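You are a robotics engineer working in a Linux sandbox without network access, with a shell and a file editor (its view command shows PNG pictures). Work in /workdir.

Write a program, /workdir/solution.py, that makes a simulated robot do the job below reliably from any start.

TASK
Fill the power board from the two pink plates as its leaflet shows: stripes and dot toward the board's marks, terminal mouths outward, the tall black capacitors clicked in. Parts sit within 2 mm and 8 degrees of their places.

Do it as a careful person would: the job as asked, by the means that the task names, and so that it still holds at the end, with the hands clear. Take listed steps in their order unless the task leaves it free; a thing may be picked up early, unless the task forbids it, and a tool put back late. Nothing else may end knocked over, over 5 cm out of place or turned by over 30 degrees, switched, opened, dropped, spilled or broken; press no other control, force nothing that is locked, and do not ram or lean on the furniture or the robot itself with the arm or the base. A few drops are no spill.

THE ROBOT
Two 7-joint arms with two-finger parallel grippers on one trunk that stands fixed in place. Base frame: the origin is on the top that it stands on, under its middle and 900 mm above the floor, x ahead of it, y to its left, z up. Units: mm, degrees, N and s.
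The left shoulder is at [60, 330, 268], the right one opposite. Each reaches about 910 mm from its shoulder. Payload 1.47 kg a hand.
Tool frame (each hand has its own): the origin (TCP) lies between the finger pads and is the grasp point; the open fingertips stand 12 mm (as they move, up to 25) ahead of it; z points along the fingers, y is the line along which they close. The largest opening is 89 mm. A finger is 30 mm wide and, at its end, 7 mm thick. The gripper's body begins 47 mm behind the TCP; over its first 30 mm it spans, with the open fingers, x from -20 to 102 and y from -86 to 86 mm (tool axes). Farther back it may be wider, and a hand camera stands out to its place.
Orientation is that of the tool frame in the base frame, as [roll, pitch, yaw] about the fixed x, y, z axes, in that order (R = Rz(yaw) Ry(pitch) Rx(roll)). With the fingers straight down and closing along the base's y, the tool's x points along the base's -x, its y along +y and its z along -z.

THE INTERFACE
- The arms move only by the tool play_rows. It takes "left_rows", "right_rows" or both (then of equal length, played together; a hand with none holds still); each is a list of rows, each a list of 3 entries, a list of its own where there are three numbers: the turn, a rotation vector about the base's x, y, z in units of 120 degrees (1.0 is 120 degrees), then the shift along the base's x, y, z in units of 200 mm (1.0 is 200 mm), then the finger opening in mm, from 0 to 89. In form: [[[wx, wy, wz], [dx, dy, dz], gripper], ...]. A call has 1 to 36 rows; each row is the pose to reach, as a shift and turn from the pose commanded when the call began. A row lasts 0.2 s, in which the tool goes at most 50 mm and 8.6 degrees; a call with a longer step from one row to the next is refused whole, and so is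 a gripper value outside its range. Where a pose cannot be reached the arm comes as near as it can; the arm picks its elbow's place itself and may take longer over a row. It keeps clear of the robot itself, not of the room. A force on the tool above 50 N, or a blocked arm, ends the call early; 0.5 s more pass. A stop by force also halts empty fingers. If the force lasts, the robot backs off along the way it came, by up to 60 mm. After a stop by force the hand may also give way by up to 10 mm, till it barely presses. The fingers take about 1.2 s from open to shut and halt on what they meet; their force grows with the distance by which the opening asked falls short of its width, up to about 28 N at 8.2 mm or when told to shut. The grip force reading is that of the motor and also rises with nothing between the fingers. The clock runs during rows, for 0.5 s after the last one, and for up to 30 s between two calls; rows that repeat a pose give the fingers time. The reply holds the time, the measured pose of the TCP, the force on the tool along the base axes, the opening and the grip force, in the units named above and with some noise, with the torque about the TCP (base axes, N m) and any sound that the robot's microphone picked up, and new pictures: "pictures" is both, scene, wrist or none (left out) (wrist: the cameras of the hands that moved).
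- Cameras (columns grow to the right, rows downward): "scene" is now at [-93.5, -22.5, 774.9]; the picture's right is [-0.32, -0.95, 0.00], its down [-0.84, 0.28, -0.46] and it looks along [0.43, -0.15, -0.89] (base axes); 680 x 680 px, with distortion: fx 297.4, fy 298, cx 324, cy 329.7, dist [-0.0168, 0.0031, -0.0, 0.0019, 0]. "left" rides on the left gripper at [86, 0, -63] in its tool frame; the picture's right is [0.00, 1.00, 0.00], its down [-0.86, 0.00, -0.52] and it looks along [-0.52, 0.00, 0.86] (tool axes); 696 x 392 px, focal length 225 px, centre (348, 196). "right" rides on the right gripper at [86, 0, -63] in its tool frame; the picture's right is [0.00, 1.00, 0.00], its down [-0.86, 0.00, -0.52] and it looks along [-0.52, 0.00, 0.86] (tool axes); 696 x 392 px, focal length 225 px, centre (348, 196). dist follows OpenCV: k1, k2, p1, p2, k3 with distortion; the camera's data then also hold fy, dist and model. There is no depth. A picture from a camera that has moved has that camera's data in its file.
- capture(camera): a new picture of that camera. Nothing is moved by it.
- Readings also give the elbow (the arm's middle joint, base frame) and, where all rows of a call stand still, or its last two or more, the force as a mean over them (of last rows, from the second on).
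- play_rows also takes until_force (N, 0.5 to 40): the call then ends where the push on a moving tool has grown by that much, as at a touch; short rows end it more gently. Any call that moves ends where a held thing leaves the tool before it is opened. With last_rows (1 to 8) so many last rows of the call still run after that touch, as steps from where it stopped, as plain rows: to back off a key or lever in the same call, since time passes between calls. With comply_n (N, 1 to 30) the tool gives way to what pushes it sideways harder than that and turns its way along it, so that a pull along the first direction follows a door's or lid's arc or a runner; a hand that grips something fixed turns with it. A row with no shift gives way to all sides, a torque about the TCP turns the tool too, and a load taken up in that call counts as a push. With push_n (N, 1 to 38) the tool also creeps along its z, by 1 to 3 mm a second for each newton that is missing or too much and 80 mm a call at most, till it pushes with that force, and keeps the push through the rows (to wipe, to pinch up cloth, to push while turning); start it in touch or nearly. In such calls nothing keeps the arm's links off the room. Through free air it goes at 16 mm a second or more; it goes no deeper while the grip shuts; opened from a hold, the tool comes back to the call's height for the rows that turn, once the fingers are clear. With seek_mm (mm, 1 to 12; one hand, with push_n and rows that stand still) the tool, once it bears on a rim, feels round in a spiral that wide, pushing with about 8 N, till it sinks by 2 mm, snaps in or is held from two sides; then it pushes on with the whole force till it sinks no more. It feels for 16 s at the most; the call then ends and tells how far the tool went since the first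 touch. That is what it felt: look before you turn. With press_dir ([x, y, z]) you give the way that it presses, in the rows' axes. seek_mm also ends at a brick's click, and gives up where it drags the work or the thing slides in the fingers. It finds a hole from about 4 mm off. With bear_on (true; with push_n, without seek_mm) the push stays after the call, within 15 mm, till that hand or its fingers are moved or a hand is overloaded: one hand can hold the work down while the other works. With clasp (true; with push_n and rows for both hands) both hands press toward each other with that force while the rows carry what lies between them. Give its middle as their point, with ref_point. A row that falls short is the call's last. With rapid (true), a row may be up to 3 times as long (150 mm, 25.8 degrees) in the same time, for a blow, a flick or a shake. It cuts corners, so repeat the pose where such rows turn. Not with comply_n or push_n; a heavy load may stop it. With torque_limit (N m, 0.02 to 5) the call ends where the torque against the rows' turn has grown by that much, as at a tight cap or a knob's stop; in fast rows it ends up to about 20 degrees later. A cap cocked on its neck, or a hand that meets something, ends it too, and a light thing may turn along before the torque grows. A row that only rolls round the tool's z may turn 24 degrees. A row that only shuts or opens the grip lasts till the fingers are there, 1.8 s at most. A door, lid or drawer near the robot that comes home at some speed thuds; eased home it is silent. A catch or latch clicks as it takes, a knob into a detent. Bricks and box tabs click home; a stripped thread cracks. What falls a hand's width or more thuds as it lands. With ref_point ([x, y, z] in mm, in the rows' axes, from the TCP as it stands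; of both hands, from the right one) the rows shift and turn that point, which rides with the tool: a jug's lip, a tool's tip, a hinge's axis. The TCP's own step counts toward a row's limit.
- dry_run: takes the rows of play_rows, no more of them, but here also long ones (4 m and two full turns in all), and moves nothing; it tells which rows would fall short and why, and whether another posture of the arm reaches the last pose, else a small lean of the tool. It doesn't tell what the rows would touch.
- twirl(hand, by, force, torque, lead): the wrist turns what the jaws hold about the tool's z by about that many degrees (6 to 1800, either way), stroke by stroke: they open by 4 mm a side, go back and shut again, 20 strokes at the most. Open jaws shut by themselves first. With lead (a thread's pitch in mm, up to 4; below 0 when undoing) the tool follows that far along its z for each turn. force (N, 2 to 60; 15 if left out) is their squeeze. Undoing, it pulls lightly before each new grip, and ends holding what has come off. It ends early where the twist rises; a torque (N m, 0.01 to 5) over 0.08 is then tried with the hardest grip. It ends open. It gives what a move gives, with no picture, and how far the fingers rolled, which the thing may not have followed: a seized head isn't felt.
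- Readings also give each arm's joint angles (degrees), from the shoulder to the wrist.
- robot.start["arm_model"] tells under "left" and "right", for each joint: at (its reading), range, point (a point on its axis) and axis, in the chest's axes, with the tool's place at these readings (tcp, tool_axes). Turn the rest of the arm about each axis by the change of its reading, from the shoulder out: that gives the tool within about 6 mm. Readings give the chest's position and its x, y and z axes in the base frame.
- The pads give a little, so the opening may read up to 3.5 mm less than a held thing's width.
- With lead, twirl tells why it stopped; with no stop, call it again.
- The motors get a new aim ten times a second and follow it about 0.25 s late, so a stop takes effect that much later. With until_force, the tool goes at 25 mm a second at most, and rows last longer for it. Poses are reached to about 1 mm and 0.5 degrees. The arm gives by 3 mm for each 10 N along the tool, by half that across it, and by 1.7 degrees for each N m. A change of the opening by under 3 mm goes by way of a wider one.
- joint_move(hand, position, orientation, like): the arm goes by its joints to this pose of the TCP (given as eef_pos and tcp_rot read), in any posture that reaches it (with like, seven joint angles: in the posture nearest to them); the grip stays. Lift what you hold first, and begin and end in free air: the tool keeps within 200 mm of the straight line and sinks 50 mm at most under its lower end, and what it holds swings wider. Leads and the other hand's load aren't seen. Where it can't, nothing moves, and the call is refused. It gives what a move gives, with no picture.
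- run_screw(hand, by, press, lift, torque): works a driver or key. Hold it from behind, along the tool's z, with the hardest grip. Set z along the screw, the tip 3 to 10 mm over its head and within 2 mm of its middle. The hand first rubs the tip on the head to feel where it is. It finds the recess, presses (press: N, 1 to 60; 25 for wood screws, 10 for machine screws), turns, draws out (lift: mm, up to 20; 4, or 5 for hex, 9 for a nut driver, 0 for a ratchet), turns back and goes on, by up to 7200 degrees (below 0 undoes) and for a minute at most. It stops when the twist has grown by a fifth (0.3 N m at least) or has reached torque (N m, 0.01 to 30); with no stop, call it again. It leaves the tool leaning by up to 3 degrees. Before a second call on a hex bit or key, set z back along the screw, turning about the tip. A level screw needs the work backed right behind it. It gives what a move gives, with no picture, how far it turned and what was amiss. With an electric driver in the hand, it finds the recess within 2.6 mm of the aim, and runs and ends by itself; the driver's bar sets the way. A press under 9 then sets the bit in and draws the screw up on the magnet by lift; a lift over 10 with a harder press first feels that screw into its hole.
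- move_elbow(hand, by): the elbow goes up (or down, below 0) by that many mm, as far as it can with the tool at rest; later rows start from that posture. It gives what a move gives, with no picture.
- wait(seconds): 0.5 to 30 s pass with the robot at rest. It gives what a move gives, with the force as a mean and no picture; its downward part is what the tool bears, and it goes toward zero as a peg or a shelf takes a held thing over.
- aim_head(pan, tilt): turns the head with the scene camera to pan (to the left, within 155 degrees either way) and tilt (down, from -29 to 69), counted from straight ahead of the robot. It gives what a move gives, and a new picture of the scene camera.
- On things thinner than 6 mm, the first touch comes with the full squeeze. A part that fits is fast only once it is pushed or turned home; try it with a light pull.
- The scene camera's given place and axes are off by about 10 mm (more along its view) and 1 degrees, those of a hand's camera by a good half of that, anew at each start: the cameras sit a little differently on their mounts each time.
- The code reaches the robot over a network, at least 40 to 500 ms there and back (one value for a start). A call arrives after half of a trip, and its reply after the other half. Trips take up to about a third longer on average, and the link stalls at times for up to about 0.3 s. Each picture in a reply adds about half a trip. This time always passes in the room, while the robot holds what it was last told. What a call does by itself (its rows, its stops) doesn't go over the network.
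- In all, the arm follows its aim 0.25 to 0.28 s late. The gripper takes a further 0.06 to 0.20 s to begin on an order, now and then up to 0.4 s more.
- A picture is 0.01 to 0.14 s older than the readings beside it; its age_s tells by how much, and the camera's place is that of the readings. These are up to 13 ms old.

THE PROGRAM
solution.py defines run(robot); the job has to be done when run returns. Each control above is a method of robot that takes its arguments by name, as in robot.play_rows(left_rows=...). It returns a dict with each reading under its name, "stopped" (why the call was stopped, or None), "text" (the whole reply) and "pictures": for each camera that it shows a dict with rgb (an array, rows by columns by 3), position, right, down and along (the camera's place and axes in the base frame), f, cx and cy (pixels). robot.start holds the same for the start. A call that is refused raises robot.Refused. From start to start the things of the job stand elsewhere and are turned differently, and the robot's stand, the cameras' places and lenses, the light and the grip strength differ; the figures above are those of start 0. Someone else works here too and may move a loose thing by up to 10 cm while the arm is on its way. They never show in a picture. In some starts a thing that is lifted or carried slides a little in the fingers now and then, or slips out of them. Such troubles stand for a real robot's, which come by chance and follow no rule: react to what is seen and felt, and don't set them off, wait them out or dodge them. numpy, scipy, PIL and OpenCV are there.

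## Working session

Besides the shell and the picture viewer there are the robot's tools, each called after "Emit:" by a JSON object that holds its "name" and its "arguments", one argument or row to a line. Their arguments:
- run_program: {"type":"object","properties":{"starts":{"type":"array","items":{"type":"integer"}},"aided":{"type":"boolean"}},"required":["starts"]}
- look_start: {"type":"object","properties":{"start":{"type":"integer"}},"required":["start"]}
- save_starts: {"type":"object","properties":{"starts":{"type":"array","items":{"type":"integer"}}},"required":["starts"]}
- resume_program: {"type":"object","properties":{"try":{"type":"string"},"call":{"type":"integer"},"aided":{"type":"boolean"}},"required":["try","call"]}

Start 0 reads:
time: 0.0
left_eef_pos: [457.8, -68.5, 244.5]
left_tcp_rot: [-180.0, 0.0, -180.0]
left_wrist_force: [0.3, -0.4, 0.6]
left_moment: [0.01, 0.01, -0.01]
left_grip_width: 88.8
left_finger_force: 0.1
left_joint angles: [39.9, 17.6, 6.1, 91.8, -2.0, 70.7, -133.6]
left_elbow: [165.1, 239.2, 531.6]
right_eef_pos: [68.7, -730.4, 336.9]
right_tcp_rot: [-180.0, 0.0, -180.0]
right_wrist_force: [-0.1, 0.8, -0.8]
right_moment: [0.02, 0.03, -0.02]
right_grip_width: 89.0
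right_finger_force: 0.1
right_joint angles: [-79.1, -15.4, -8.3, 114.8, -2.2, 80.4, 93.2]
right_elbow: [47.5, -305.1, 562.2]
chest position: [0.0, 0.1, 268.0]
chest axes: [[1.0, 0.0004, 0.0], [-0.0004, 1.0, 0.0], [0.0, 0.0, 1.0]]
head pan, tilt: [-18.6, 62.9]
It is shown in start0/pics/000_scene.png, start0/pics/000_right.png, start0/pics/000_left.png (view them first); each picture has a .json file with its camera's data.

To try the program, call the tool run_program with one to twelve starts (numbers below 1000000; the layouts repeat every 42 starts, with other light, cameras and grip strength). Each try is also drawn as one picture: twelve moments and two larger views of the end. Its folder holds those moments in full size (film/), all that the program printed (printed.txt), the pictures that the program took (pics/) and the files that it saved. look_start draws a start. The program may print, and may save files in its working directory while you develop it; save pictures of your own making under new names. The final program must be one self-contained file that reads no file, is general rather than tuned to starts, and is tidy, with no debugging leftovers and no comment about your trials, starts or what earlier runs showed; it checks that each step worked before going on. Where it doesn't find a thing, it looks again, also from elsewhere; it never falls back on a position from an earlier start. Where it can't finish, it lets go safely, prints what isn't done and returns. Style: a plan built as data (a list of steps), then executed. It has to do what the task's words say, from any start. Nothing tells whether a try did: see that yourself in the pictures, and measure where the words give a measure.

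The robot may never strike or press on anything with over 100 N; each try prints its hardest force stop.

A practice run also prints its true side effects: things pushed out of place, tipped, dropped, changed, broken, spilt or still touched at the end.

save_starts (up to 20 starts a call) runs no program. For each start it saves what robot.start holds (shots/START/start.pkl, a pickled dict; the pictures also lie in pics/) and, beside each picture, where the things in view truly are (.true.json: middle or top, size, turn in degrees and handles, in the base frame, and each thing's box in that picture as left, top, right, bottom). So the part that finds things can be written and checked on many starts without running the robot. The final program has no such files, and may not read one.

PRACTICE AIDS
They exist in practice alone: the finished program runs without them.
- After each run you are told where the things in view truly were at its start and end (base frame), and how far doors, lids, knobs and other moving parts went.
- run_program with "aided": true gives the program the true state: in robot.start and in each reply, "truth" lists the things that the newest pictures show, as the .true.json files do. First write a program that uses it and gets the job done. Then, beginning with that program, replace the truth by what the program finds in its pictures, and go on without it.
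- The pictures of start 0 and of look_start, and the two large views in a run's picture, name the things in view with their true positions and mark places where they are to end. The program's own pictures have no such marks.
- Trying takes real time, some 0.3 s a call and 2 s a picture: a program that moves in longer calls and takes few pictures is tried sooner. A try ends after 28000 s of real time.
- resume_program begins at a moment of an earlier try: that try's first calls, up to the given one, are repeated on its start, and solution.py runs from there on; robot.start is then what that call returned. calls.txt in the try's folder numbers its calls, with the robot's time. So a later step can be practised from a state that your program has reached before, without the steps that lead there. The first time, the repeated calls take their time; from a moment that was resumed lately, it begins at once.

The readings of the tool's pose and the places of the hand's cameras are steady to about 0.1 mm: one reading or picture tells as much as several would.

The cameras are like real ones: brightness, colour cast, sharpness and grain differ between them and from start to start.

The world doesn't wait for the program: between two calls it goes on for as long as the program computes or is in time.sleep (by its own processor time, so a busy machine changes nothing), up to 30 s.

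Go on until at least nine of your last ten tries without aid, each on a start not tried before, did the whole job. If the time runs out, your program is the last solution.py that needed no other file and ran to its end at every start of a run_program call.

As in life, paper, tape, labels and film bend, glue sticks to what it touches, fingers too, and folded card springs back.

```bash
cd /workdir; ls -laR . | head -60; cat start0/pics/*.json; nproc; free -g; python3 -c "import cv2, scipy, numpy; print(cv2.__version__, scipy.__version__, numpy.__version__)"; pip list 2>/dev/null
```

```text
.:
total 16
drwxr-xr-x  4 agent agent 4096 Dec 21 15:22 .
drwxr-xr-x 22 root  root  4096 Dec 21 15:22 ..
drwxr-xr-x  2 agent agent 4096 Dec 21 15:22 pics
drwxr-xr-x  3 agent agent 4096 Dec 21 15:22 start0

./pics:
total 8
drwxr-xr-x 2 agent agent 4096 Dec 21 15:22 .
drwxr-xr-x 4 agent agent 4096 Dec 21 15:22 ..

./start0:
total 12
drwxr-xr-x 3 agent agent 4096 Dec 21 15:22 .
drwxr-xr-x 4 agent agent 4096 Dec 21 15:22 ..
drwxr-xr-x 2 agent agent 4096 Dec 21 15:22 pics

./start0/pics:
total 1196
drwxr-xr-x 2 agent agent   4096 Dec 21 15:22 .
drwxr-xr-x 3 agent agent   4096 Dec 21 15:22 ..
-rw-r--r-- 1 agent agent    187 Jan  1  1970 000_left.json
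-rw-r--r-- 1 agent agent 316844 Jan  1  1970 000_left.png
-rw-r--r-- 1 agent agent    191 Jan  1  1970 000_right.json
-rw-r--r-- 1 agent agent 326965 Jan  1  1970 000_right.png
-rw-r--r-- 1 agent agent    272 Jan  1  1970 000_scene.json
-rw-r--r-- 1 agent agent 556668 Jan  1  1970 000_scene.png
{"position": [370.9, -68.9, 307.6], "right": [-0.0019, 1.0, -0.0], "down": [0.8553, 0.0016, 0.518], "along": [0.518, 0.001, -0.8553], "f": 224.6, "cx": 348.0, "cy": 196.0, "age_s": 0.111}{"position": [-17.6, -730.1, 401.1], "right": [-0.0013, 1.0, -0.0], "down": [0.8556, 0.0012, 0.5177], "along": [0.5177, 0.0006, -0.8556], "f": 224.6, "cx": 348.0, "cy": 196.0, "age_s": 0.111}{"position": [-93.5, -22.5, 774.9], "right": [-0.3191, -0.9477, 0.0], "down": [-0.8436, 0.2841, -0.4556], "along": [0.4318, -0.1454, -0.8902], "f": 297.4, "cx": 324.0, "cy": 329.7, "fy": 298.0, "dist": [-0.0168, 0.0031, -0.0, 0.0019, 0], "model": "radial", "age_s": 0.105}2
               total        used        free      shared  buff/cache   available
Mem:               3           0           3           0           0           3
Swap:              0           0           0
4.12.0 1.16.1 2.3.5
```

View /workdir/start0/pics/000_scene.png

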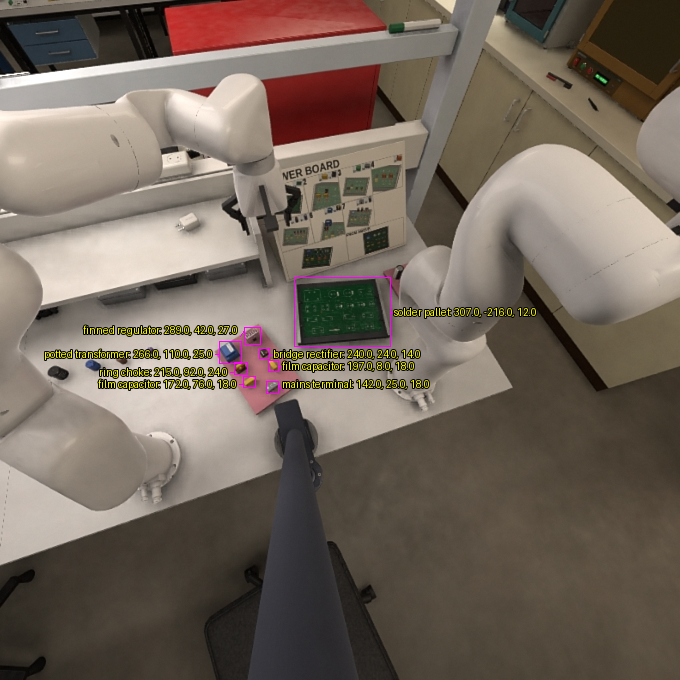

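View /workdir/start0/pics/000_left.png

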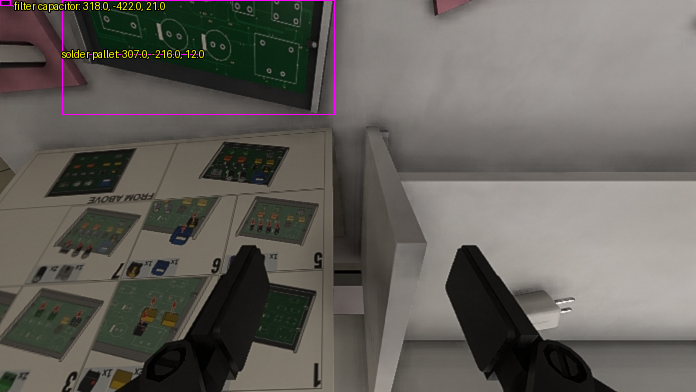

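View /workdir/start0/pics/000_right.png

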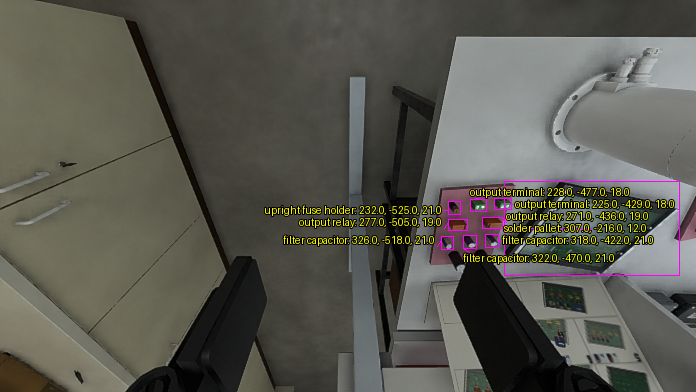

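Emit:
{"name": "save_starts", "arguments": {
  "starts": [0,1,2,3,4,5,6,7,8,9,10,11,12,13,14,15,16,17,18,19]
}}

```text
shots/0: start.pkl, pics/000_scene.true.json, pics/000_right.true.json, pics/000_left.true.json
shots/1: start.pkl, pics/000_scene.true.json, pics/000_right.true.json, pics/000_left.true.json
shots/2: start.pkl, pics/000_scene.true.json, pics/000_right.true.json, pics/000_left.true.json
shots/3: start.pkl, pics/000_scene.true.json, pics/000_right.true.json, pics/000_left.true.json
shots/4: start.pkl, pics/000_scene.true.json, pics/000_right.true.json, pics/000_left.true.json
shots/5: start.pkl, pics/000_scene.true.json, pics/000_right.true.json, pics/000_left.true.json
shots/6: start.pkl, pics/000_scene.true.json, pics/000_right.true.json, pics/000_left.true.json
shots/7: start.pkl, pics/000_scene.true.json, pics/000_right.true.json, pics/000_left.true.json
shots/8: start.pkl, pics/000_scene.true.json, pics/000_right.true.json, pics/000_left.true.json
shots/9: start.pkl, pics/000_scene.true.json, pics/000_right.true.json, pics/000_left.true.json
shots/10: start.pkl, pics/000_scene.true.json, pics/000_right.true.json, pics/000_left.true.json
shots/11: start.pkl, pics/000_scene.true.json, pics/000_right.true.json, pics/000_left.true.json
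shots/12: start.pkl, pics/000_scene.true.json, pics/000_right.true.json, pics/000_left.true.json
shots/13: start.pkl, pics/000_scene.true.json, pics/000_right.true.json, pics/000_left.true.json
shots/14: start.pkl, pics/000_scene.true.json, pics/000_right.true.json, pics/000_left.true.json
shots/15: start.pkl, pics/000_scene.true.json, pics/000_right.true.json, pics/000_left.true.json
shots/16: start.pkl, pics/000_scene.true.json, pics/000_right.true.json, pics/000_left.true.json
shots/17: start.pkl, pics/000_scene.true.json, pics/000_right.true.json, pics/000_left.true.json
shots/18: start.pkl, pics/000_scene.true.json, pics/000_right.true.json, pics/000_left.true.json
shots/19: start.pkl, pics/000_scene.true.json, pics/000_right.true.json, pics/000_left.true.json
```

Emit:
{"name": "look_start", "arguments": {
  "start": 1
}}

```text
time: 0.0
left_eef_pos: [384.8, -72.5, 333.4]
left_tcp_rot: [-180.0, 0.0, 180.0]
left_wrist_force: [0.1, -0.8, 0.3]
left_moment: [0.02, 0.02, 0.0]
left_grip_width: 88.5
left_finger_force: 0.1
left_joint angles: [47.0, 7.7, 4.5, 90.3, -0.6, 82.0, -128.4]
left_elbow: [120.3, 259.5, 555.9]
right_eef_pos: [68.6, -730.5, 349.2]
right_tcp_rot: [180.0, 0.0, -180.0]
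right_wrist_force: [-0.1, -1.0, 0.2]
right_moment: [0.01, 0.0, 0.02]
right_grip_width: 89.0
right_finger_force: 0.1
right_joint angles: [-87.7, -15.0, -0.9, 112.6, -0.2, 82.4, 91.4]
right_elbow: [57.7, -303.2, 561.6]
chest position: [0.1, 0.1, 268.0]
chest axes: [[1.0, 0.0004, 0.0], [-0.0004, 1.0, 0.0], [0.0, 0.0, 1.0]]
head pan, tilt: [-18.0, 62.1]
pictures: runs/002_start1/pics/000_scene.png, runs/002_start1/pics/000_right.png, runs/002_start1/pics/000_left.png
```

```bash
cd /workdir; ls -R shots/0 runs; for c in scene right left; do echo $c; cat shots/0/pics/000_$c.true.json; echo; done; python3 -c "
import pickle
s=pickle.load(open('shots/0/start.pkl','rb'))
for k,v in s.items():
    if k=='pictures':
        for c,p in v.items(): print(c,{a:(b.shape if a=='rgb' else b) for a,b in p.items()})
    else: print(k,repr(v))
"
```

```text
runs:
002_start1

runs/002_start1:
pics

runs/002_start1/pics:
000_left.json
000_left.png
000_right.json
000_right.png
000_scene.json
000_scene.png

shots/0:
pics
start.pkl

shots/0/pics:
000_left.json
000_left.png
000_left.true.json
000_right.json
000_right.png
000_right.true.json
000_scene.json
000_scene.png
000_scene.true.json
scene
{"time_s": 0.0, "things": [{"name": "solder pallet", "centre": [307.0, -216.0, 12.0], "size": [256.0, 196.0, 24.0], "yaw": -102.0, "tilt": 0, "foot_top_z": [0.0, 24.0], "box": [294, 277, 390, 346]}, {"name": "potted transformer", "centre": [266.0, 110.0, 25.0], "size": [44.0, 37.0, 38.0], "yaw": 20.0, "tilt": 0, "foot_top_z": [6.0, 44.0], "box": [219, 341, 241, 363]}, {"name": "finned regulator", "centre": [289.0, 42.0, 27.0], "size": [35.0, 20.0, 44.0], "yaw": -70.0, "tilt": 0, "foot_top_z": [6.0, 49.0], "box": [244, 327, 260, 344]}, {"name": "ring choke", "centre": [215.0, 92.0, 24.0], "size": [29.0, 18.0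, 36.0], "yaw": -70.0, "tilt": 0, "foot_top_z": [6.0, 42.0], "box": [234, 362, 247, 374]}, {"name": "bridge rectifier", "centre": [240.0, 24.0, 14.0], "size": [19.0, 19.0, 16.0], "yaw": 20.0, "tilt": 0, "foot_top_z": [6.0, 22.0], "box": [259, 348, 269, 358]}, {"name": "film capacitor", "centre": [172.0, 76.0, 18.0], "size": [26.0, 11.0, 24.0], "yaw": -70.0, "tilt": 0, "foot_top_z": [6.0, 30.0], "box": [243, 376, 255, 387]}, {"name": "film capacitor", "centre": [197.0, 8.0, 18.0], "size": [26.0, 11.0, 24.0], "yaw": 20.0, "tilt": 0, "foot_top_z": [6.0, 30.0], "box": [268, 360, 278, 371]}, {"name": "mains terminal", "centre": [142.0, 25.0, 18.0], "size": [30.0, 14.0, 24.0], "yaw": -70.0, "tilt": 0, "foot_top_z": [6.0, 30.0], "box": [266, 381, 278, 393]}, {"name": "filter capacitor", "centre": [318.0, -422.0, 21.0], "size": [16.0, 16.0, 30.0], "yaw": -85.0, "tilt": 0, "foot_top_z": [6.0, 36.0]}, {"name": "filter capacitor", "centre": [322.0, -470.0, 21.0], "size": [16.0, 16.0, 30.0], "yaw": 95.0, "tilt": 0, "foot_top_z": [6.0, 36.0]}, {"name": "filter capacitor", "centre": [326.0, -518.0, 21.0], "size": [16.0, 16.0, 30.0], "yaw": -175.0, "tilt": 0, "foot_top_z": [6.0, 36.0]}, {"name": "upright fuse holder", "centre": [232.0, -525.0, 21.0], "size": [14.0, 14.0, 32.0], "yaw": 5.0, "tilt": 0, "foot_top_z": [6.0, 37.0]}, {"name": "output relay", "centre": [271.0, -436.0, 19.0], "size": [29.0, 13.0, 27.0], "yaw": 95.0, "tilt": 0, "foot_top_z": [6.0, 32.0]}, {"name": "output relay", "centre": [277.0, -505.0, 19.0], "size": [29.0, 13.0, 27.0], "yaw": -85.0, "tilt": 0, "foot_top_z": [6.0, 32.0]}, {"name": "output terminal", "centre": [225.0, -429.0, 18.0], "size": [20.0, 14.0, 24.0], "yaw": -85.0, "tilt": 0, "foot_top_z": [6.0, 30.0]}, {"name": "output terminal", "centre": [228.0, -477.0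, 18.0], "size": [20.0, 14.0, 24.0], "yaw": 95.0, "tilt": 0, "foot_top_z": [6.0, 30.0]}]}
right
{"time_s": 0.0, "things": [{"name": "solder pallet", "centre": [307.0, -216.0, 12.0], "size": [256.0, 196.0, 24.0], "yaw": -102.0, "tilt": 0, "foot_top_z": [0.0, 24.0], "box": [504, 181, 679, 275]}, {"name": "potted transformer", "centre": [266.0, 110.0, 25.0], "size": [44.0, 37.0, 38.0], "yaw": 20.0, "tilt": 0, "foot_top_z": [6.0, 44.0]}, {"name": "finned regulator", "centre": [289.0, 42.0, 27.0], "size": [35.0, 20.0, 44.0], "yaw": -70.0, "tilt": 0, "foot_top_z": [6.0, 49.0]}, {"name": "ring choke", "centre": [215.0, 92.0, 24.0], "size": [29.0, 18.0, 36.0], "yaw": -70.0, "tilt": 0, "foot_top_z": [6.0, 42.0]}, {"name": "bridge rectifier", "centre": [240.0, 24.0, 14.0], "size": [19.0, 19.0, 16.0], "yaw": 20.0, "tilt": 0, "foot_top_z": [6.0, 22.0]}, {"name": "film capacitor", "centre": [172.0, 76.0, 18.0], "size": [26.0, 11.0, 24.0], "yaw": -70.0, "tilt": 0, "foot_top_z": [6.0, 30.0]}, {"name": "film capacitor", "centre": [197.0, 8.0, 18.0], "size": [26.0, 11.0, 24.0], "yaw": 20.0, "tilt": 0, "foot_top_z": [6.0, 30.0]}, {"name": "mains terminal", "centre": [142.0, 25.0, 18.0], "size": [30.0, 14.0, 24.0], "yaw": -70.0, "tilt": 0, "foot_top_z": [6.0, 30.0]}, {"name": "filter capacitor", "centre": [318.0, -422.0, 21.0], "size": [16.0, 16.0, 30.0], "yaw": -85.0, "tilt": 0, "foot_top_z": [6.0, 36.0], "box": [485, 234, 498, 247]}, {"name": "filter capacitor", "centre": [322.0, -470.0, 21.0], "size": [16.0, 16.0, 30.0], "yaw": 95.0, "tilt": 0, "foot_top_z": [6.0, 36.0], "box": [463, 235, 476, 248]}, {"name": "filter capacitor", "centre": [326.0, -518.0, 21.0], "size": [16.0, 16.0, 30.0], "yaw": -175.0, "tilt": 0, "foot_top_z": [6.0, 36.0], "box": [441, 236, 453, 249]}, {"name": "upright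 fuse holder", "centre": [232.0, -525.0, 21.0], "size": [14.0, 14.0, 32.0], "yaw": 5.0, "tilt": 0, "foot_top_z": [6.0, 37.0], "box": [448, 201, 460, 214]}, {"name": "output relay", "centre": [271.0, -436.0, 19.0], "size": [29.0, 13.0, 27.0], "yaw": 95.0, "tilt": 0, "foot_top_z": [6.0, 32.0], "box": [482, 217, 502, 228]}, {"name": "output relay", "centre": [277.0, -505.0, 19.0], "size": [29.0, 13.0, 27.0], "yaw": -85.0, "tilt": 0, "foot_top_z": [6.0, 32.0], "box": [448, 219, 467, 230]}, {"name": "output terminal", "centre": [225.0, -429.0, 18.0], "size": [20.0, 14.0, 24.0], "yaw": -85.0, "tilt": 0, "foot_top_z": [6.0, 30.0], "box": [494, 198, 511, 209]}, {"name": "output terminal", "centre": [228.0, -477.0, 18.0], "size": [20.0, 14.0, 24.0], "yaw": 95.0, "tilt": 0, "foot_top_z": [6.0, 30.0], "box": [470, 199, 486, 211]}]}
left
{"time_s": 0.0, "things": [{"name": "solder pallet", "centre": [307.0, -216.0, 12.0], "size": [256.0, 196.0, 24.0], "yaw": -102.0, "tilt": 0, "foot_top_z": [0.0, 24.0], "box": [62, 0, 334, 114]}, {"name": "potted transformer", "centre": [266.0, 110.0, 25.0], "size": [44.0, 37.0, 38.0], "yaw": 20.0, "tilt": 0, "foot_top_z": [6.0, 44.0]}, {"name": "finned regulator", "centre": [289.0, 42.0, 27.0], "size": [35.0, 20.0, 44.0], "yaw": -70.0, "tilt": 0, "foot_top_z": [6.0, 49.0]}, {"name": "ring choke", "centre": [215.0, 92.0, 24.0], "size": [29.0, 18.0, 36.0], "yaw": -70.0, "tilt": 0, "foot_top_z": [6.0, 42.0]}, {"name": "bridge rectifier", "centre": [240.0, 24.0, 14.0], "size": [19.0, 19.0, 16.0], "yaw": 20.0, "tilt": 0, "foot_top_z": [6.0, 22.0]}, {"name": "film capacitor", "centre": [172.0, 76.0, 18.0], "size": [26.0, 11.0, 24.0], "yaw": -70.0, "tilt": 0, "foot_top_z": [6.0, 30.0]}, {"name": "film capacitor", "centre": [197.0, 8.0, 18.0], "size": [26.0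, 11.0, 24.0], "yaw": 20.0, "tilt": 0, "foot_top_z": [6.0, 30.0]}, {"name": "mains terminal", "centre": [142.0, 25.0, 18.0], "size": [30.0, 14.0, 24.0], "yaw": -70.0, "tilt": 0, "foot_top_z": [6.0, 30.0]}, {"name": "filter capacitor", "centre": [318.0, -422.0, 21.0], "size": [16.0, 16.0, 30.0], "yaw": -85.0, "tilt": 0, "foot_top_z": [6.0, 36.0], "box": [0, 0, 10, 5]}, {"name": "filter capacitor", "centre": [322.0, -470.0, 21.0], "size": [16.0, 16.0, 30.0], "yaw": 95.0, "tilt": 0, "foot_top_z": [6.0, 36.0]}, {"name": "filter capacitor", "centre": [326.0, -518.0, 21.0], "size": [16.0, 16.0, 30.0], "yaw": -175.0, "tilt": 0, "foot_top_z": [6.0, 36.0]}, {"name": "upright fuse holder", "centre": [232.0, -525.0, 21.0], "size": [14.0, 14.0, 32.0], "yaw": 5.0, "tilt": 0, "foot_top_z": [6.0, 37.0]}, {"name": "output relay", "centre": [271.0, -436.0, 19.0], "size": [29.0, 13.0, 27.0], "yaw": 95.0, "tilt": 0, "foot_top_z": [6.0, 32.0]}, {"name": "output relay", "centre": [277.0, -505.0, 19.0], "size": [29.0, 13.0, 27.0], "yaw": -85.0, "tilt": 0, "foot_top_z": [6.0, 32.0]}, {"name": "output terminal", "centre": [225.0, -429.0, 18.0], "size": [20.0, 14.0, 24.0], "yaw": -85.0, "tilt": 0, "foot_top_z": [6.0, 30.0]}, {"name": "output terminal", "centre": [228.0, -477.0, 18.0], "size": [20.0, 14.0, 24.0], "yaw": 95.0, "tilt": 0, "foot_top_z": [6.0, 30.0]}]}
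stopped None
text 'time: 0.0\nleft_eef_pos: [457.8, -68.5, 244.5]\nleft_tcp_rot: [-180.0, 0.0, -180.0]\nleft_wrist_force: [0.3, -0.4, 0.6]\nleft_moment: [0.01, 0.01, -0.01]\nleft_grip_width: 88.8\nleft_finger_force: 0.1\nleft_joint angles: [39.9, 17.6, 6.1, 91.8, -2.0, 70.7, -133.6]\nleft_elbow: [165.1, 239.2, 531.6]\nright_eef_pos: [68.7, -730.4, 336.9]\nright_tcp_rot: [-180.0, 0.0, -180.0]\nright_wrist_force: [-0.1, 0.8, -0.8]\nright_moment: [0.02, 0.03, -0.02]\nright_grip_width: 89.0\nright_finger_force: 0.1\nright_joint angles: [-79.1, -15.4, -8.3, 114.8, -2.2, 80.4, 93.2]\nright_elbow: [47.5, -305.1, 562.2]\nchest position: [0.0, 0.1, 268.0]\nchest axes: [[1.0, 0.0004, 0.0], [-0.0004, 1.0, 0.0], [0.0, 0.0, 1.0]]\nhead pan, tilt: [-18.6, 62.9]'
time 0.0
left_eef_pos [457.8, -68.5, 244.5]
left_tcp_rot [-180.0, 0.0, -180.0]
left_wrist_force [0.3, -0.4, 0.6]
left_moment [0.01, 0.01, -0.01]
left_grip_width 88.8
left_finger_force 0.1
left_joint angles [39.9, 17.6, 6.1, 91.8, -2.0, 70.7, -133.6]
left_elbow [165.1, 239.2, 531.6]
right_eef_pos [68.7, -730.4, 336.9]
right_tcp_rot [-180.0, 0.0, -180.0]
right_wrist_force [-0.1, 0.8, -0.8]
right_moment [0.02, 0.03, -0.02]
right_grip_width 89.0
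right_finger_force 0.1
right_joint angles [-79.1, -15.4, -8.3, 114.8, -2.2, 80.4, 93.2]
right_elbow [47.5, -305.1, 562.2]
chest position [0.0, 0.1, 268.0]
chest axes [[1.0, 0.0004, 0.0], [-0.0004, 1.0, 0.0], [0.0, 0.0, 1.0]]
head pan, tilt [-18.6, 62.9]
scene {'position': array([-93.5, -22.5, 774.9]), 'right': array([-0.3191, -0.9477,  0.    ]), 'down': array([-0.8436,  0.2841, -0.4556]), 'along': array([ 0.4318, -0.1454, -0.8902]), 'f': 297.4, 'cx': 324.0, 'cy': 329.7, 'fy': 298.0, 'dist': array([-0.0168,  0.0031, -0.    ,  0.0019,  0.    ]), 'model': 'radial', 'age_s': 0.105, 'rgb': (680, 680, 3)}
right {'position': array([ -17.6, -730.1,  401.1]), 'right': array([-0.0013,  1.    , -0.    ]), 'down': array([0.8556, 0.0012, 0.5177]), 'along': array([ 5.177e-01,  6.000e-04, -8.556e-01]), 'f': 224.6, 'cx': 348.0, 'cy': 196.0, 'age_s': 0.111, 'rgb': (392, 696, 3)}
left {'position': array([370.9, -68.9, 307.6]), 'right': array([-0.0019,  1.    , -0.    ]), 'down': array([0.8553, 0.0016, 0.518 ]), 'along': array([ 0.518 ,  0.001 , -0.8553]), 'f': 224.6, 'cx': 348.0, 'cy': 196.0, 'age_s': 0.111, 'rgb': (392, 696, 3)}
arm_model {'left': {'at': [39.86, 17.61, 6.14, 91.84, -1.97, 70.65, -133.61], 'range': [[-175.0, 175.0], [-116.0, 118.0], [-175.0, 175.0], [-3.0, 181.0], [-175.0, 175.0], [-95.0, 178.0], [-175.0, 175.0]], 'point': [[60.0, 330.0, 0.0], [60.0, 330.0, 0.0], [128.0, 273.2, 279.3], [162.6, 237.0, 263.5], [405.2, -13.7, 223.1], [405.2, -13.7, 223.1], [457.7, -68.7, 126.1]], 'axis': [[0.0, 0.0, -1.0], [0.641, 0.7676, 0.0], [-0.2322, 0.1939, -0.9531], [0.7156, 0.6978, -0.0324], [-0.651, 0.683, 0.3313], [0.7238, 0.69, 0.0], [0.0, 0.0, 1.0]], 'slides': [False, False, False, False, False, False, False], 'tcp': [457.7, -68.7, -23.7], 'tool_axes': [[-1.0, -0.0003, 0.0], [-0.0003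, 1.0, 0.0], [0.0, 0.0, -1.0]]}, 'right': {'at': [-79.11, -15.38, -8.33, 114.8, -2.23, 80.43, 93.23], 'range': [[-175.0, 175.0], [-116.0, 118.0], [-175.0, 175.0], [-3.0, 181.0], [-175.0, 175.0], [-95.0, 178.0], [-175.0, 175.0]], 'point': [[60.0, -330.0, 0.0], [60.0, -330.0, 0.0], [45.3, -253.7, 282.5], [47.3, -304.3, 296.3], [64.0, -654.5, 315.7], [64.0, -654.5, 315.7], [68.3, -730.4, 218.7]], 'axis': [[0.0, 0.0, 1.0], [0.982, 0.1889, 0.0], [-0.0501, 0.2605, 0.9642], [0.998, 0.0498, 0.0384], [0.0555, -0.9845, -0.1662], [0.9984, 0.0563, 0.0], [0.0, 0.0, -1.0]], 'slides': [False, False, False, False, False, False, False], 'tcp': [68.3, -730.4, 69.0], 'tool_axes': [[-1.0, 0.0, 0.0], [0.0, 1.0, 0.0], [0.0, 0.0, -1.0]]}}
```

View /workdir/runs/002_start1/pics/000_scene.png

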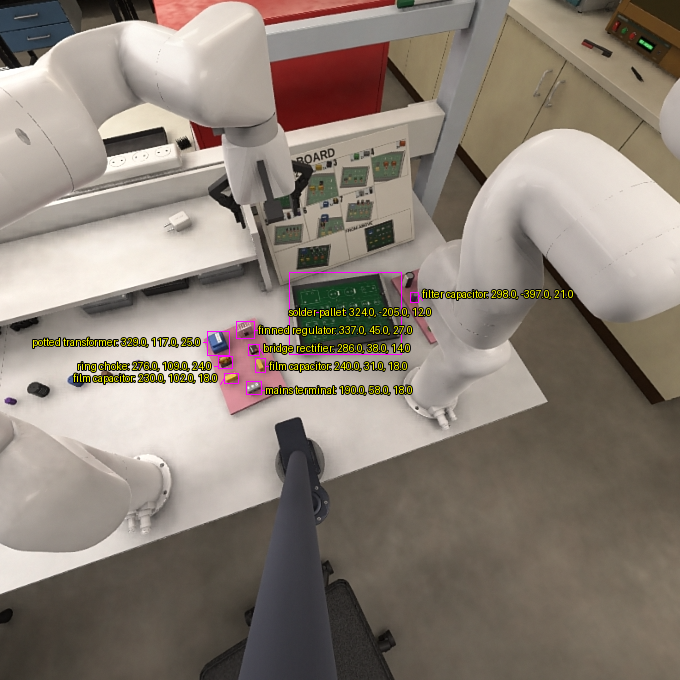

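Emit:
{"name": "save_starts", "arguments": {
  "starts": [20,21,22,23,24,25,26,27,28,29,30,31,32,33,34,35,36,37,38,39]
}}

```text
shots/20: start.pkl, pics/000_scene.true.json, pics/000_right.true.json, pics/000_left.true.json
shots/21: start.pkl, pics/000_scene.true.json, pics/000_right.true.json, pics/000_left.true.json
shots/22: start.pkl, pics/000_scene.true.json, pics/000_right.true.json, pics/000_left.true.json
shots/23: start.pkl, pics/000_scene.true.json, pics/000_right.true.json, pics/000_left.true.json
shots/24: start.pkl, pics/000_scene.true.json, pics/000_right.true.json, pics/000_left.true.json
shots/25: start.pkl, pics/000_scene.true.json, pics/000_right.true.json, pics/000_left.true.json
shots/26: start.pkl, pics/000_scene.true.json, pics/000_right.true.json, pics/000_left.true.json
shots/27: start.pkl, pics/000_scene.true.json, pics/000_right.true.json, pics/000_left.true.json
shots/28: start.pkl, pics/000_scene.true.json, pics/000_right.true.json, pics/000_left.true.json
shots/29: start.pkl, pics/000_scene.true.json, pics/000_right.true.json, pics/000_left.true.json
shots/30: start.pkl, pics/000_scene.true.json, pics/000_right.true.json, pics/000_left.true.json
shots/31: start.pkl, pics/000_scene.true.json, pics/000_right.true.json, pics/000_left.true.json
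shots/32: start.pkl, pics/000_scene.true.json, pics/000_right.true.json, pics/000_left.true.json
shots/33: start.pkl, pics/000_scene.true.json, pics/000_right.true.json, pics/000_left.true.json
shots/34: start.pkl, pics/000_scene.true.json, pics/000_right.true.json, pics/000_left.true.json
shots/35: start.pkl, pics/000_scene.true.json, pics/000_right.true.json, pics/000_left.true.json
shots/36: start.pkl, pics/000_scene.true.json, pics/000_right.true.json, pics/000_left.true.json
shots/37: start.pkl, pics/000_scene.true.json, pics/000_right.true.json, pics/000_left.true.json
shots/38: start.pkl, pics/000_scene.true.json, pics/000_right.true.json, pics/000_left.true.json
shots/39: start.pkl, pics/000_scene.true.json, pics/000_right.true.json, pics/000_left.true.json
```

Emit:
{"name": "save_starts", "arguments": {
  "starts": [40,41,42,43,84,85]
}}

```text
shots/40: start.pkl, pics/000_scene.true.json, pics/000_right.true.json, pics/000_left.true.json
shots/41: start.pkl, pics/000_scene.true.json, pics/000_right.true.json, pics/000_left.true.json
shots/42: start.pkl, pics/000_scene.true.json, pics/000_right.true.json, pics/000_left.true.json
shots/43: start.pkl, pics/000_scene.true.json, pics/000_right.true.json, pics/000_left.true.json
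shots/84: start.pkl, pics/000_scene.true.json, pics/000_right.true.json, pics/000_left.true.json
shots/85: start.pkl, pics/000_scene.true.json, pics/000_right.true.json, pics/000_left.true.json
```

```bash
cd /workdir; python3 -c "
import pickle,json,glob,os
import numpy as np
for s in sorted(int(x) for x in os.listdir('shots')):
    st=pickle.load(open(f'shots/{s}/start.pkl','rb'))
    T={}
    for c in ['scene','left','right']:
        t=json.load(open(f'shots/{s}/pics/000_{c}.true.json'))['things']
        if len(t)>len(T): T=t
    p=T[0]
    print(s,len(T),p['name'],p['centre'],p['yaw'],'L',st['left_eef_pos'],'R',st['right_eef_pos'],st['head pan, tilt'], [ (t['centre'][:2],t['yaw']) for t in T if t['name'] in('potted transformer','upright fuse holder')])
"
```

```text
0 16 solder pallet [307.0, -216.0, 12.0] -102.0 L [457.8, -68.5, 244.5] R [68.7, -730.4, 336.9] [-18.6, 62.9] [([266.0, 110.0], 20.0), ([232.0, -525.0], 5.0)]
1 16 solder pallet [324.0, -205.0, 12.0] -98.0 L [384.8, -72.5, 333.4] R [68.6, -730.5, 349.2] [-18.0, 62.1] [([329.0, 117.0], 8.0), ([213.0, -500.0], 5.0)]
2 16 solder pallet [313.0, -223.0, 12.0] -104.0 L [390.4, -30.8, 306.9] R [68.6, -730.5, 294.5] [-22.1, 53.3] [([358.0, 50.0], -1.0), ([175.0, -540.0], 1.0)]
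3 16 solder pallet [301.0, -209.0, 12.0] -97.0 L [461.9, -32.3, 312.5] R [68.6, -730.4, 310.0] [-21.0, 61.3] [([372.0, 89.0], 9.0), ([194.0, -526.0], 14.0)]
4 16 solder pallet [285.0, -229.0, 12.0] -100.0 L [508.4, -11.5, 242.6] R [68.3, -730.4, 288.9] [-18.4, 62.3] [([347.0, 80.0], -13.0), ([259.0, -510.0], -5.0)]
5 16 solder pallet [310.0, -215.0, 12.0] -106.0 L [390.0, -36.4, 301.5] R [68.2, -730.5, 313.7] [-28.4, 63.1] [([322.0, 84.0], -5.0), ([154.0, -529.0], 4.0)]
6 16 solder pallet [285.0, -218.0, 12.0] -84.0 L [387.5, -56.1, 323.9] R [68.7, -730.5, 349.2] [-25.7, 65.2] [([381.0, 105.0], 7.0), ([226.0, -491.0], -2.0)]
7 16 solder pallet [281.0, -222.0, 12.0] -100.0 L [387.4, -56.0, 306.2] R [68.3, -730.5, 262.2] [-23.0, 59.8] [([410.0, 101.0], 3.0), ([195.0, -537.0], 8.0)]
8 16 solder pallet [327.0, -224.0, 12.0] -92.0 L [385.6, -68.0, 336.5] R [68.7, -730.5, 270.4] [-15.3, 52.4] [([376.0, 96.0], 5.0), ([221.0, -508.0], -1.0)]
9 16 solder pallet [288.0, -225.0, 12.0] -81.0 L [462.4, -18.3, 290.0] R [68.5, -730.4, 249.7] [-22.3, 63.9] [([360.0, 88.0], -7.0), ([246.0, -518.0], -5.0)]
10 16 solder pallet [299.0, -212.0, 12.0] -92.0 L [462.7, -1.7, 317.6] R [68.6, -730.5, 260.6] [-18.7, 68.4] [([403.0, 107.0], 5.0), ([213.0, -522.0], 12.0)]
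11 16 solder pallet [273.0, -209.0, 12.0] -81.0 L [386.1, -65.7, 303.7] R [68.6, -730.4, 349.3] [-21.2, 62.4] [([402.0, 88.0], -13.0), ([192.0, -520.0], -2.0)]
12 16 solder pallet [325.0, -206.0, 12.0] -83.0 L [524.9, -28.1, 261.3] R [68.4, -730.5, 293.1] [-26.4, 60.8] [([351.0, 100.0], -5.0), ([140.0, -517.0], 1.0)]
13 16 solder pallet [295.0, -211.0, 12.0] -95.0 L [461.0, -42.3, 219.5] R [68.5, -730.5, 287.8] [-30.0, 63.8] [([270.0, 53.0], -1.0), ([214.0, -487.0], -6.0)]
14 16 solder pallet [330.0, -189.0, 12.0] -87.0 L [390.6, -28.2, 317.1] R [68.5, -730.3, 304.7] [-17.4, 60.6] [([429.0, 114.0], -25.0), ([210.0, -471.0], -2.0)]
15 16 solder pallet [299.0, -204.0, 12.0] -88.0 L [462.4, -19.5, 247.0] R [68.3, -730.4, 239.3] [-22.7, 62.9] [([429.0, 91.0], -4.0), ([191.0, -503.0], -10.0)]
16 16 solder pallet [315.0, -224.0, 12.0] -85.0 L [534.8, -6.3, 249.1] R [68.5, -730.3, 301.9] [-17.2, 59.0] [([429.0, 71.0], -24.0), ([228.0, -507.0], -1.0)]
17 16 solder pallet [329.0, -234.0, 12.0] -94.0 L [496.2, -4.3, 324.4] R [68.7, -730.4, 273.0] [-22.9, 60.1] [([429.0, 78.0], -7.0), ([252.0, -505.0], -2.0)]
18 16 solder pallet [272.0, -226.0, 12.0] -100.0 L [461.6, -30.8, 280.0] R [68.4, -730.3, 322.2] [-26.9, 57.2] [([387.0, 77.0], 1.0), ([222.0, -533.0], -3.0)]
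19 16 solder pallet [275.0, -207.0, 12.0] -89.0 L [462.7, -4.9, 261.4] R [68.3, -730.2, 308.4] [-22.0, 61.5] [([399.0, 117.0], 9.0), ([231.0, -534.0], -2.0)]
20 16 solder pallet [299.0, -210.0, 12.0] -87.0 L [462.7, -5.7, 321.6] R [68.2, -730.3, 278.3] [-24.6, 61.6] [([365.0, 55.0], -11.0), ([189.0, -516.0], -4.0)]
21 16 solder pallet [278.0, -231.0, 12.0] -90.0 L [461.7, -32.8, 243.4] R [68.4, -730.5, 293.7] [-27.7, 62.5] [([361.0, 43.0], -19.0), ([176.0, -506.0], -3.0)]
22 16 solder pallet [303.0, -213.0, 12.0] -103.0 L [462.2, -22.6, 309.9] R [68.4, -730.4, 303.2] [-27.9, 60.8] [([351.0, 63.0], -4.0), ([259.0, -526.0], 1.0)]
23 16 solder pallet [293.0, -217.0, 12.0] -107.0 L [461.0, -41.7, 219.3] R [68.3, -730.4, 343.1] [-26.4, 62.3] [([402.0, 77.0], -16.0), ([244.0, -525.0], 6.0)]
24 16 solder pallet [274.0, -204.0, 12.0] -87.0 L [388.7, -48.2, 299.1] R [68.3, -730.4, 322.0] [-21.4, 63.9] [([321.0, 84.0], 4.0), ([159.0, -488.0], 2.0)]
25 16 solder pallet [299.0, -221.0, 12.0] -90.0 L [461.8, -32.6, 219.4] R [68.6, -730.4, 349.1] [-20.0, 62.8] [([369.0, 71.0], 10.0), ([234.0, -493.0], 1.0)]
26 16 solder pallet [315.0, -228.0, 12.0] -90.0 L [511.2, -20.8, 298.5] R [68.3, -730.4, 321.1] [-28.6, 62.5] [([303.0, 43.0], -1.0), ([222.0, -525.0], 9.0)]
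27 16 solder pallet [271.0, -230.0, 12.0] -83.0 L [387.0, -60.5, 330.9] R [68.5, -730.6, 295.0] [-27.0, 64.1] [([292.0, 64.0], -9.0), ([170.0, -510.0], -2.0)]
28 16 solder pallet [294.0, -206.0, 12.0] -85.0 L [458.8, -60.6, 239.4] R [68.2, -730.4, 258.8] [-32.2, 62.3] [([369.0, 96.0], 9.0), ([202.0, -513.0], -3.0)]
29 16 solder pallet [283.0, -215.0, 12.0] -99.0 L [388.7, -47.3, 276.4] R [68.8, -730.3, 349.2] [-20.4, 62.1] [([384.0, 118.0], 11.0), ([165.0, -536.0], 7.0)]
30 16 solder pallet [327.0, -215.0, 12.0] -80.0 L [460.6, -43.4, 219.4] R [367.5, -387.6, 308.3] [-23.4, 60.0] [([405.0, 100.0], -3.0), ([237.0, -503.0], -6.0)]
31 16 solder pallet [295.0, -227.0, 12.0] -101.0 L [462.8, -1.7, 289.2] R [68.3, -730.3, 312.5] [-22.3, 64.8] [([327.0, 56.0], -12.0), ([156.0, -512.0], 1.0)]
32 16 solder pallet [259.0, -192.0, 12.0] -92.0 L [462.8, -10.5, 289.7] R [68.1, -730.5, 309.4] [-20.6, 64.7] [([261.0, 158.0], 16.0), ([171.0, -462.0], -6.0)]
33 16 solder pallet [338.0, -190.0, 12.0] -93.0 L [455.0, -84.9, 264.2] R [68.4, -730.4, 344.6] [-16.6, 62.6] [([283.0, 149.0], 33.0), ([175.0, -474.0], -4.0)]
34 16 solder pallet [283.0, -198.0, 12.0] -90.0 L [383.8, -77.9, 346.6] R [68.3, -730.4, 285.6] [-17.0, 64.7] [([302.0, 109.0], -34.0), ([178.0, -476.0], 4.0)]
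35 16 solder pallet [296.0, -216.0, 12.0] -101.0 L [456.9, -73.6, 253.8] R [68.6, -730.4, 316.9] [-25.3, 60.7] [([331.0, 57.0], -4.0), ([226.0, -536.0], 0.0)]
36 16 solder pallet [330.0, -203.0, 12.0] -85.0 L [505.6, -24.6, 289.6] R [68.2, -730.3, 306.2] [-18.0, 60.6] [([388.0, 89.0], -14.0), ([223.0, -507.0], 12.0)]
37 16 solder pallet [281.0, -236.0, 12.0] -83.0 L [386.8, -61.2, 317.7] R [68.4, -730.5, 346.7] [-26.3, 60.5] [([321.0, 84.0], -5.0), ([260.0, -522.0], -4.0)]
38 16 solder pallet [335.0, -198.0, 12.0] -89.0 L [390.6, -30.9, 279.3] R [68.5, -730.5, 307.0] [-17.2, 56.4] [([399.0, 64.0], -20.0), ([243.0, -531.0], 14.0)]
39 16 solder pallet [305.0, -227.0, 12.0] -85.0 L [461.8, -29.8, 315.6] R [68.1, -730.4, 247.4] [-27.0, 63.7] [([278.0, 106.0], 16.0), ([162.0, -519.0], -3.0)]
40 16 solder pallet [281.0, -212.0, 12.0] -103.0 L [455.1, -85.4, 276.0] R [68.5, -730.3, 334.5] [-18.7, 63.3] [([300.0, 104.0], 11.0), ([222.0, -499.0], -4.0)]
41 16 solder pallet [323.0, -208.0, 12.0] -98.0 L [386.4, -63.0, 344.9] R [68.5, -730.6, 349.2] [-19.0, 63.4] [([394.0, 138.0], 27.0), ([212.0, -529.0], 2.0)]
42 16 solder pallet [307.0, -216.0, 12.0] -102.0 L [459.1, -57.4, 241.3] R [68.6, -730.4, 284.9] [-19.6, 63.7] [([266.0, 110.0], 20.0), ([232.0, -525.0], 5.0)]
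43 16 solder pallet [324.0, -205.0, 12.0] -98.0 L [390.3, -33.3, 330.4] R [68.6, -730.4, 299.4] [-21.2, 59.8] [([329.0, 117.0], 8.0), ([213.0, -500.0], 5.0)]
84 16 solder pallet [307.0, -216.0, 12.0] -102.0 L [461.9, -25.6, 249.1] R [68.6, -730.3, 286.0] [-25.9, 63.5] [([266.0, 110.0], 20.0), ([232.0, -525.0], 5.0)]
85 16 solder pallet [324.0, -205.0, 12.0] -98.0 L [457.0, -73.5, 263.7] R [68.6, -730.5, 349.4] [-22.2, 65.2] [([329.0, 117.0], 8.0), ([213.0, -500.0], 5.0)]
```

```bash
cd /workdir; mkdir -p v; cat > montage.py <<'E'
import sys,cv2,numpy as np
def montage(files,out,cols,scale=1.0,crop=None):
    ims=[]
    for f in files:
        im=cv2.imread(f) if isinstance(f,str) else f
        if crop: im=im[crop[1]:crop[3],crop[0]:crop[2]]
        if scale!=1: im=cv2.resize(im,None,fx=scale,fy=scale,interpolation=cv2.INTER_CUBIC if scale>1 else cv2.INTER_AREA)
        ims.append(im)
    h=max(i.shape[0] for i in ims); w=max(i.shape[1] for i in ims)
    rows=(len(ims)+cols-1)//cols
    M=np.zeros((rows*h,cols*w,3),np.uint8)
    for k,i in enumerate(ims):
        M[k//cols*h:k//cols*h+i.shape[0],k%cols*w:k%cols*w+i.shape[1]]=i
    cv2.imwrite(out,M)
E
python3 -c "
from montage import *
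montage([f'shots/{s}/pics/000_scene.png' for s in (2,4,9,14,16,30,32,34,41)],'v/a.png',3,1.5,(140,120,500,440))
"
python3 -c "
import json,numpy as np
for s in range(42):
    T=json.load(open(f'shots/{s}/pics/000_scene.true.json'))['things']
    out=[]
    for grp,ref in ((T[1:8],T[1]),(T[8:],T[11])):
        a=np.radians(ref['yaw']);R=np.array([[np.cos(a),np.sin(a)],[-np.sin(a),np.cos(a)]])
        for t in grp:
            d=R@(np.array(t['centre'][:2])-ref['centre'][:2])
            out.append('%s %d,%d,%d'%(t['name'].split()[0][:3]+t['name'].split()[-1][:1],round(d[0]),round(d[1]),(t['yaw']-ref['yaw'])%360))
    if s<14 or s%4==0: print(s,' | '.join(out))
"
```

```text
0 pott 0,0,0 | finr -2,-72,270 | rinc -54,1,270 | brir -54,-72,0 | filc -100,0,270 | filc -100,-72,0 | mait -146,-37,270 | filc 95,95,270 | filc 94,47,90 | filc 94,-1,180 | uprh 0,0,0 | outr 47,85,90 | outr 47,16,270 | outt 1,96,270 | outt 0,48,90
1 pott 0,0,0 | finr -2,-72,270 | rinc -54,-1,270 | brir -54,-72,0 | filc -100,-1,270 | filc -100,-73,0 | mait -146,-39,270 | filc 94,95,270 | filc 94,47,90 | filc 94,0,180 | uprh 0,0,0 | outr 46,85,90 | outr 46,15,270 | outt 0,95,270 | outt 0,47,90
2 pott 0,0,0 | finr -2,-72,270 | rinc -54,0,270 | brir -54,-72,0 | filc -100,-1,270 | filc -100,-73,0 | mait -145,-39,270 | filc 95,95,270 | filc 94,47,90 | filc 94,-1,180 | uprh 0,0,0 | outr 47,86,90 | outr 46,16,270 | outt 1,96,270 | outt 0,48,90
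3 pott 0,0,0 | finr -2,-72,270 | rinc -54,-1,270 | brir -54,-72,0 | filc -100,0,270 | filc -100,-72,0 | mait -146,-39,270 | filc 94,96,270 | filc 94,48,90 | filc 94,-1,180 | uprh 0,0,0 | outr 46,86,90 | outr 46,16,270 | outt 0,96,270 | outt 0,49,90
4 pott 0,0,0 | finr -3,-72,270 | rinc -55,1,270 | brir -54,-71,0 | filc -100,1,270 | filc -101,-71,0 | mait -146,-37,270 | filc 9,-47,180 | filc -86,-48,90 | uprh -86,46,270 | outr 0,0,0 | outr -70,0,180 | outt 10,46,180 | outt -38,46,0 | snac 2,-98,0
5 pott 0,0,0 | finr -3,-72,270 | rinc -54,0,270 | brir -54,-72,0 | filc -100,0,270 | filc -100,-72,0 | mait -146,-39,270 | filc 94,97,270 | filc 94,49,90 | filc 94,0,180 | uprh 0,0,0 | outr 46,86,90 | outr 46,17,270 | outt 0,96,270 | outt 0,48,90
6 pott 0,0,0 | finr -3,-71,270 | rinc -54,1,270 | brir -55,-71,0 | filc -101,1,270 | filc -100,-70,0 | mait -147,-36,270 | filc 94,96,270 | filc 93,48,90 | filc 94,0,180 | uprh 0,0,0 | outr 45,86,90 | outr 45,16,270 | outt 0,96,270 | outt -1,48,90
7 pott 0,0,0 | finr -3,-72,270 | rinc -54,0,270 | brir -55,-72,0 | filc -100,0,270 | filc -101,-72,0 | mait -146,-37,270 | filc 94,96,270 | filc 95,47,90 | filc 94,0,180 | uprh 0,0,0 | outr 46,86,90 | outr 46,16,270 | outt 0,96,270 | outt 0,49,90
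8 pott 0,0,0 | finr -2,-72,270 | rinc -54,0,270 | brir -54,-73,0 | filc -100,-1,270 | filc -100,-73,0 | mait -146,-39,270 | filc 93,97,270 | filc 94,49,90 | filc 94,1,180 | uprh 0,0,0 | outr 46,86,90 | outr 46,16,270 | outt -1,96,270 | outt 0,48,90
9 pott 0,0,0 | finr -2,-72,270 | rinc -54,0,270 | brir -55,-72,0 | filc -100,1,270 | filc -100,-72,0 | mait -147,-37,270 | filc 10,-48,180 | filc -38,-48,0 | uprh -86,46,270 | outr 0,0,0 | outr -70,0,180 | outt 9,46,180 | outt -39,46,0 | snac 2,-98,0
10 pott 0,0,0 | finr -3,-72,270 | rinc -54,1,270 | brir -54,-72,0 | filc -100,1,270 | filc -101,-72,0 | mait -147,-36,270 | filc 94,96,270 | filc 94,48,90 | filc 94,-1,180 | uprh 0,0,0 | outr 46,86,90 | outr 46,16,270 | outt 0,96,270 | outt 0,48,90
11 pott 0,0,0 | finr -2,-71,270 | rinc -54,0,270 | brir -54,-72,0 | filc -100,1,270 | filc -100,-71,0 | mait -146,-38,270 | filc 94,96,270 | filc 93,48,90 | filc 94,0,180 | uprh 0,0,0 | outr 45,86,90 | outr 45,16,270 | outt 0,96,270 | outt -1,48,90
12 pott 0,0,0 | finr -2,-71,270 | rinc -54,-1,270 | brir -53,-72,0 | filc -99,-1,270 | filc -99,-73,0 | mait -145,-39,270 | filc 93,96,270 | filc 94,48,90 | filc 94,0,180 | uprh 0,0,0 | outr 46,86,90 | outr 45,16,270 | outt -1,96,270 | outt 0,48,90
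13 pott 0,0,0 | finr -2,-72,270 | rinc -54,0,270 | brir -54,-72,0 | filc -100,0,270 | filc -100,-72,0 | mait -146,-39,270 | filc 10,-47,180 | filc -37,-48,0 | uprh -86,46,270 | outr 0,0,0 | outr -69,0,180 | outt 10,46,180 | outt -38,46,0 | snac 3,-97,0
16 pott 0,0,0 | finr -2,-72,270 | rinc -55,0,270 | brir -54,-72,0 | filc -100,-1,270 | filc -100,-72,0 | mait -146,-39,270 | filc 10,-49,180 | filc -38,-49,0 | uprh -87,45,270 | outr 0,0,0 | outr -70,-1,180 | outt 9,45,180 | outt -39,45,0 | snac 3,-99,0
20 pott 0,0,0 | finr -1,-73,270 | rinc -54,0,270 | brir -53,-72,0 | filc -100,-1,270 | filc -99,-73,0 | mait -145,-39,270 | filc 94,97,270 | filc 94,49,90 | filc 94,1,180 | uprh 0,0,0 | outr 46,86,90 | outr 46,16,270 | outt 0,96,270 | outt 1,48,90
24 pott 0,0,0 | finr -2,-72,270 | rinc -54,0,270 | brir -54,-72,0 | filc -100,0,270 | filc -99,-72,0 | mait -146,-39,270 | filc 93,97,270 | filc 94,49,90 | filc 94,1,180 | uprh 0,0,0 | outr 45,86,90 | outr 46,16,270 | outt -1,96,270 | outt 0,48,90
28 pott 0,0,0 | finr -2,-72,270 | rinc -55,0,270 | brir -54,-72,0 | filc -100,0,270 | filc -100,-72,0 | mait -146,-39,270 | filc 10,-48,180 | filc -38,-47,0 | uprh -86,47,270 | outr 0,0,0 | outr -70,0,180 | outt 11,47,180 | outt -37,46,0 | snac 2,-98,0
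32 pott 0,0,0 | finr -2,-72,270 | rinc -54,0,270 | brir -53,-72,0 | filc -100,0,270 | filc -100,-72,0 | mait -146,-39,270 | filc 95,95,270 | filc 95,47,90 | filc 95,0,180 | uprh 0,0,0 | outr 46,85,90 | outr 47,16,270 | outt 0,96,270 | outt 0,47,90
36 pott 0,0,0 | finr -2,-72,270 | rinc -54,0,270 | brir -53,-72,0 | filc -100,0,270 | filc -99,-72,0 | mait -145,-38,270 | filc 9,-48,180 | filc -39,-48,0 | uprh -86,47,270 | outr 0,0,0 | outr -70,1,180 | outt 10,46,180 | outt -38,46,0 | snac 1,-98,0
40 pott 0,0,0 | finr -3,-72,270 | rinc -54,0,270 | brir -55,-72,0 | filc -101,1,270 | filc -100,-71,0 | mait -147,-37,270 | filc 9,-48,180 | filc -38,-48,0 | uprh -85,46,270 | outr 0,0,0 | outr -70,0,180 | outt 10,46,180 | outt -37,47,0 | snac 2,-98,0
```

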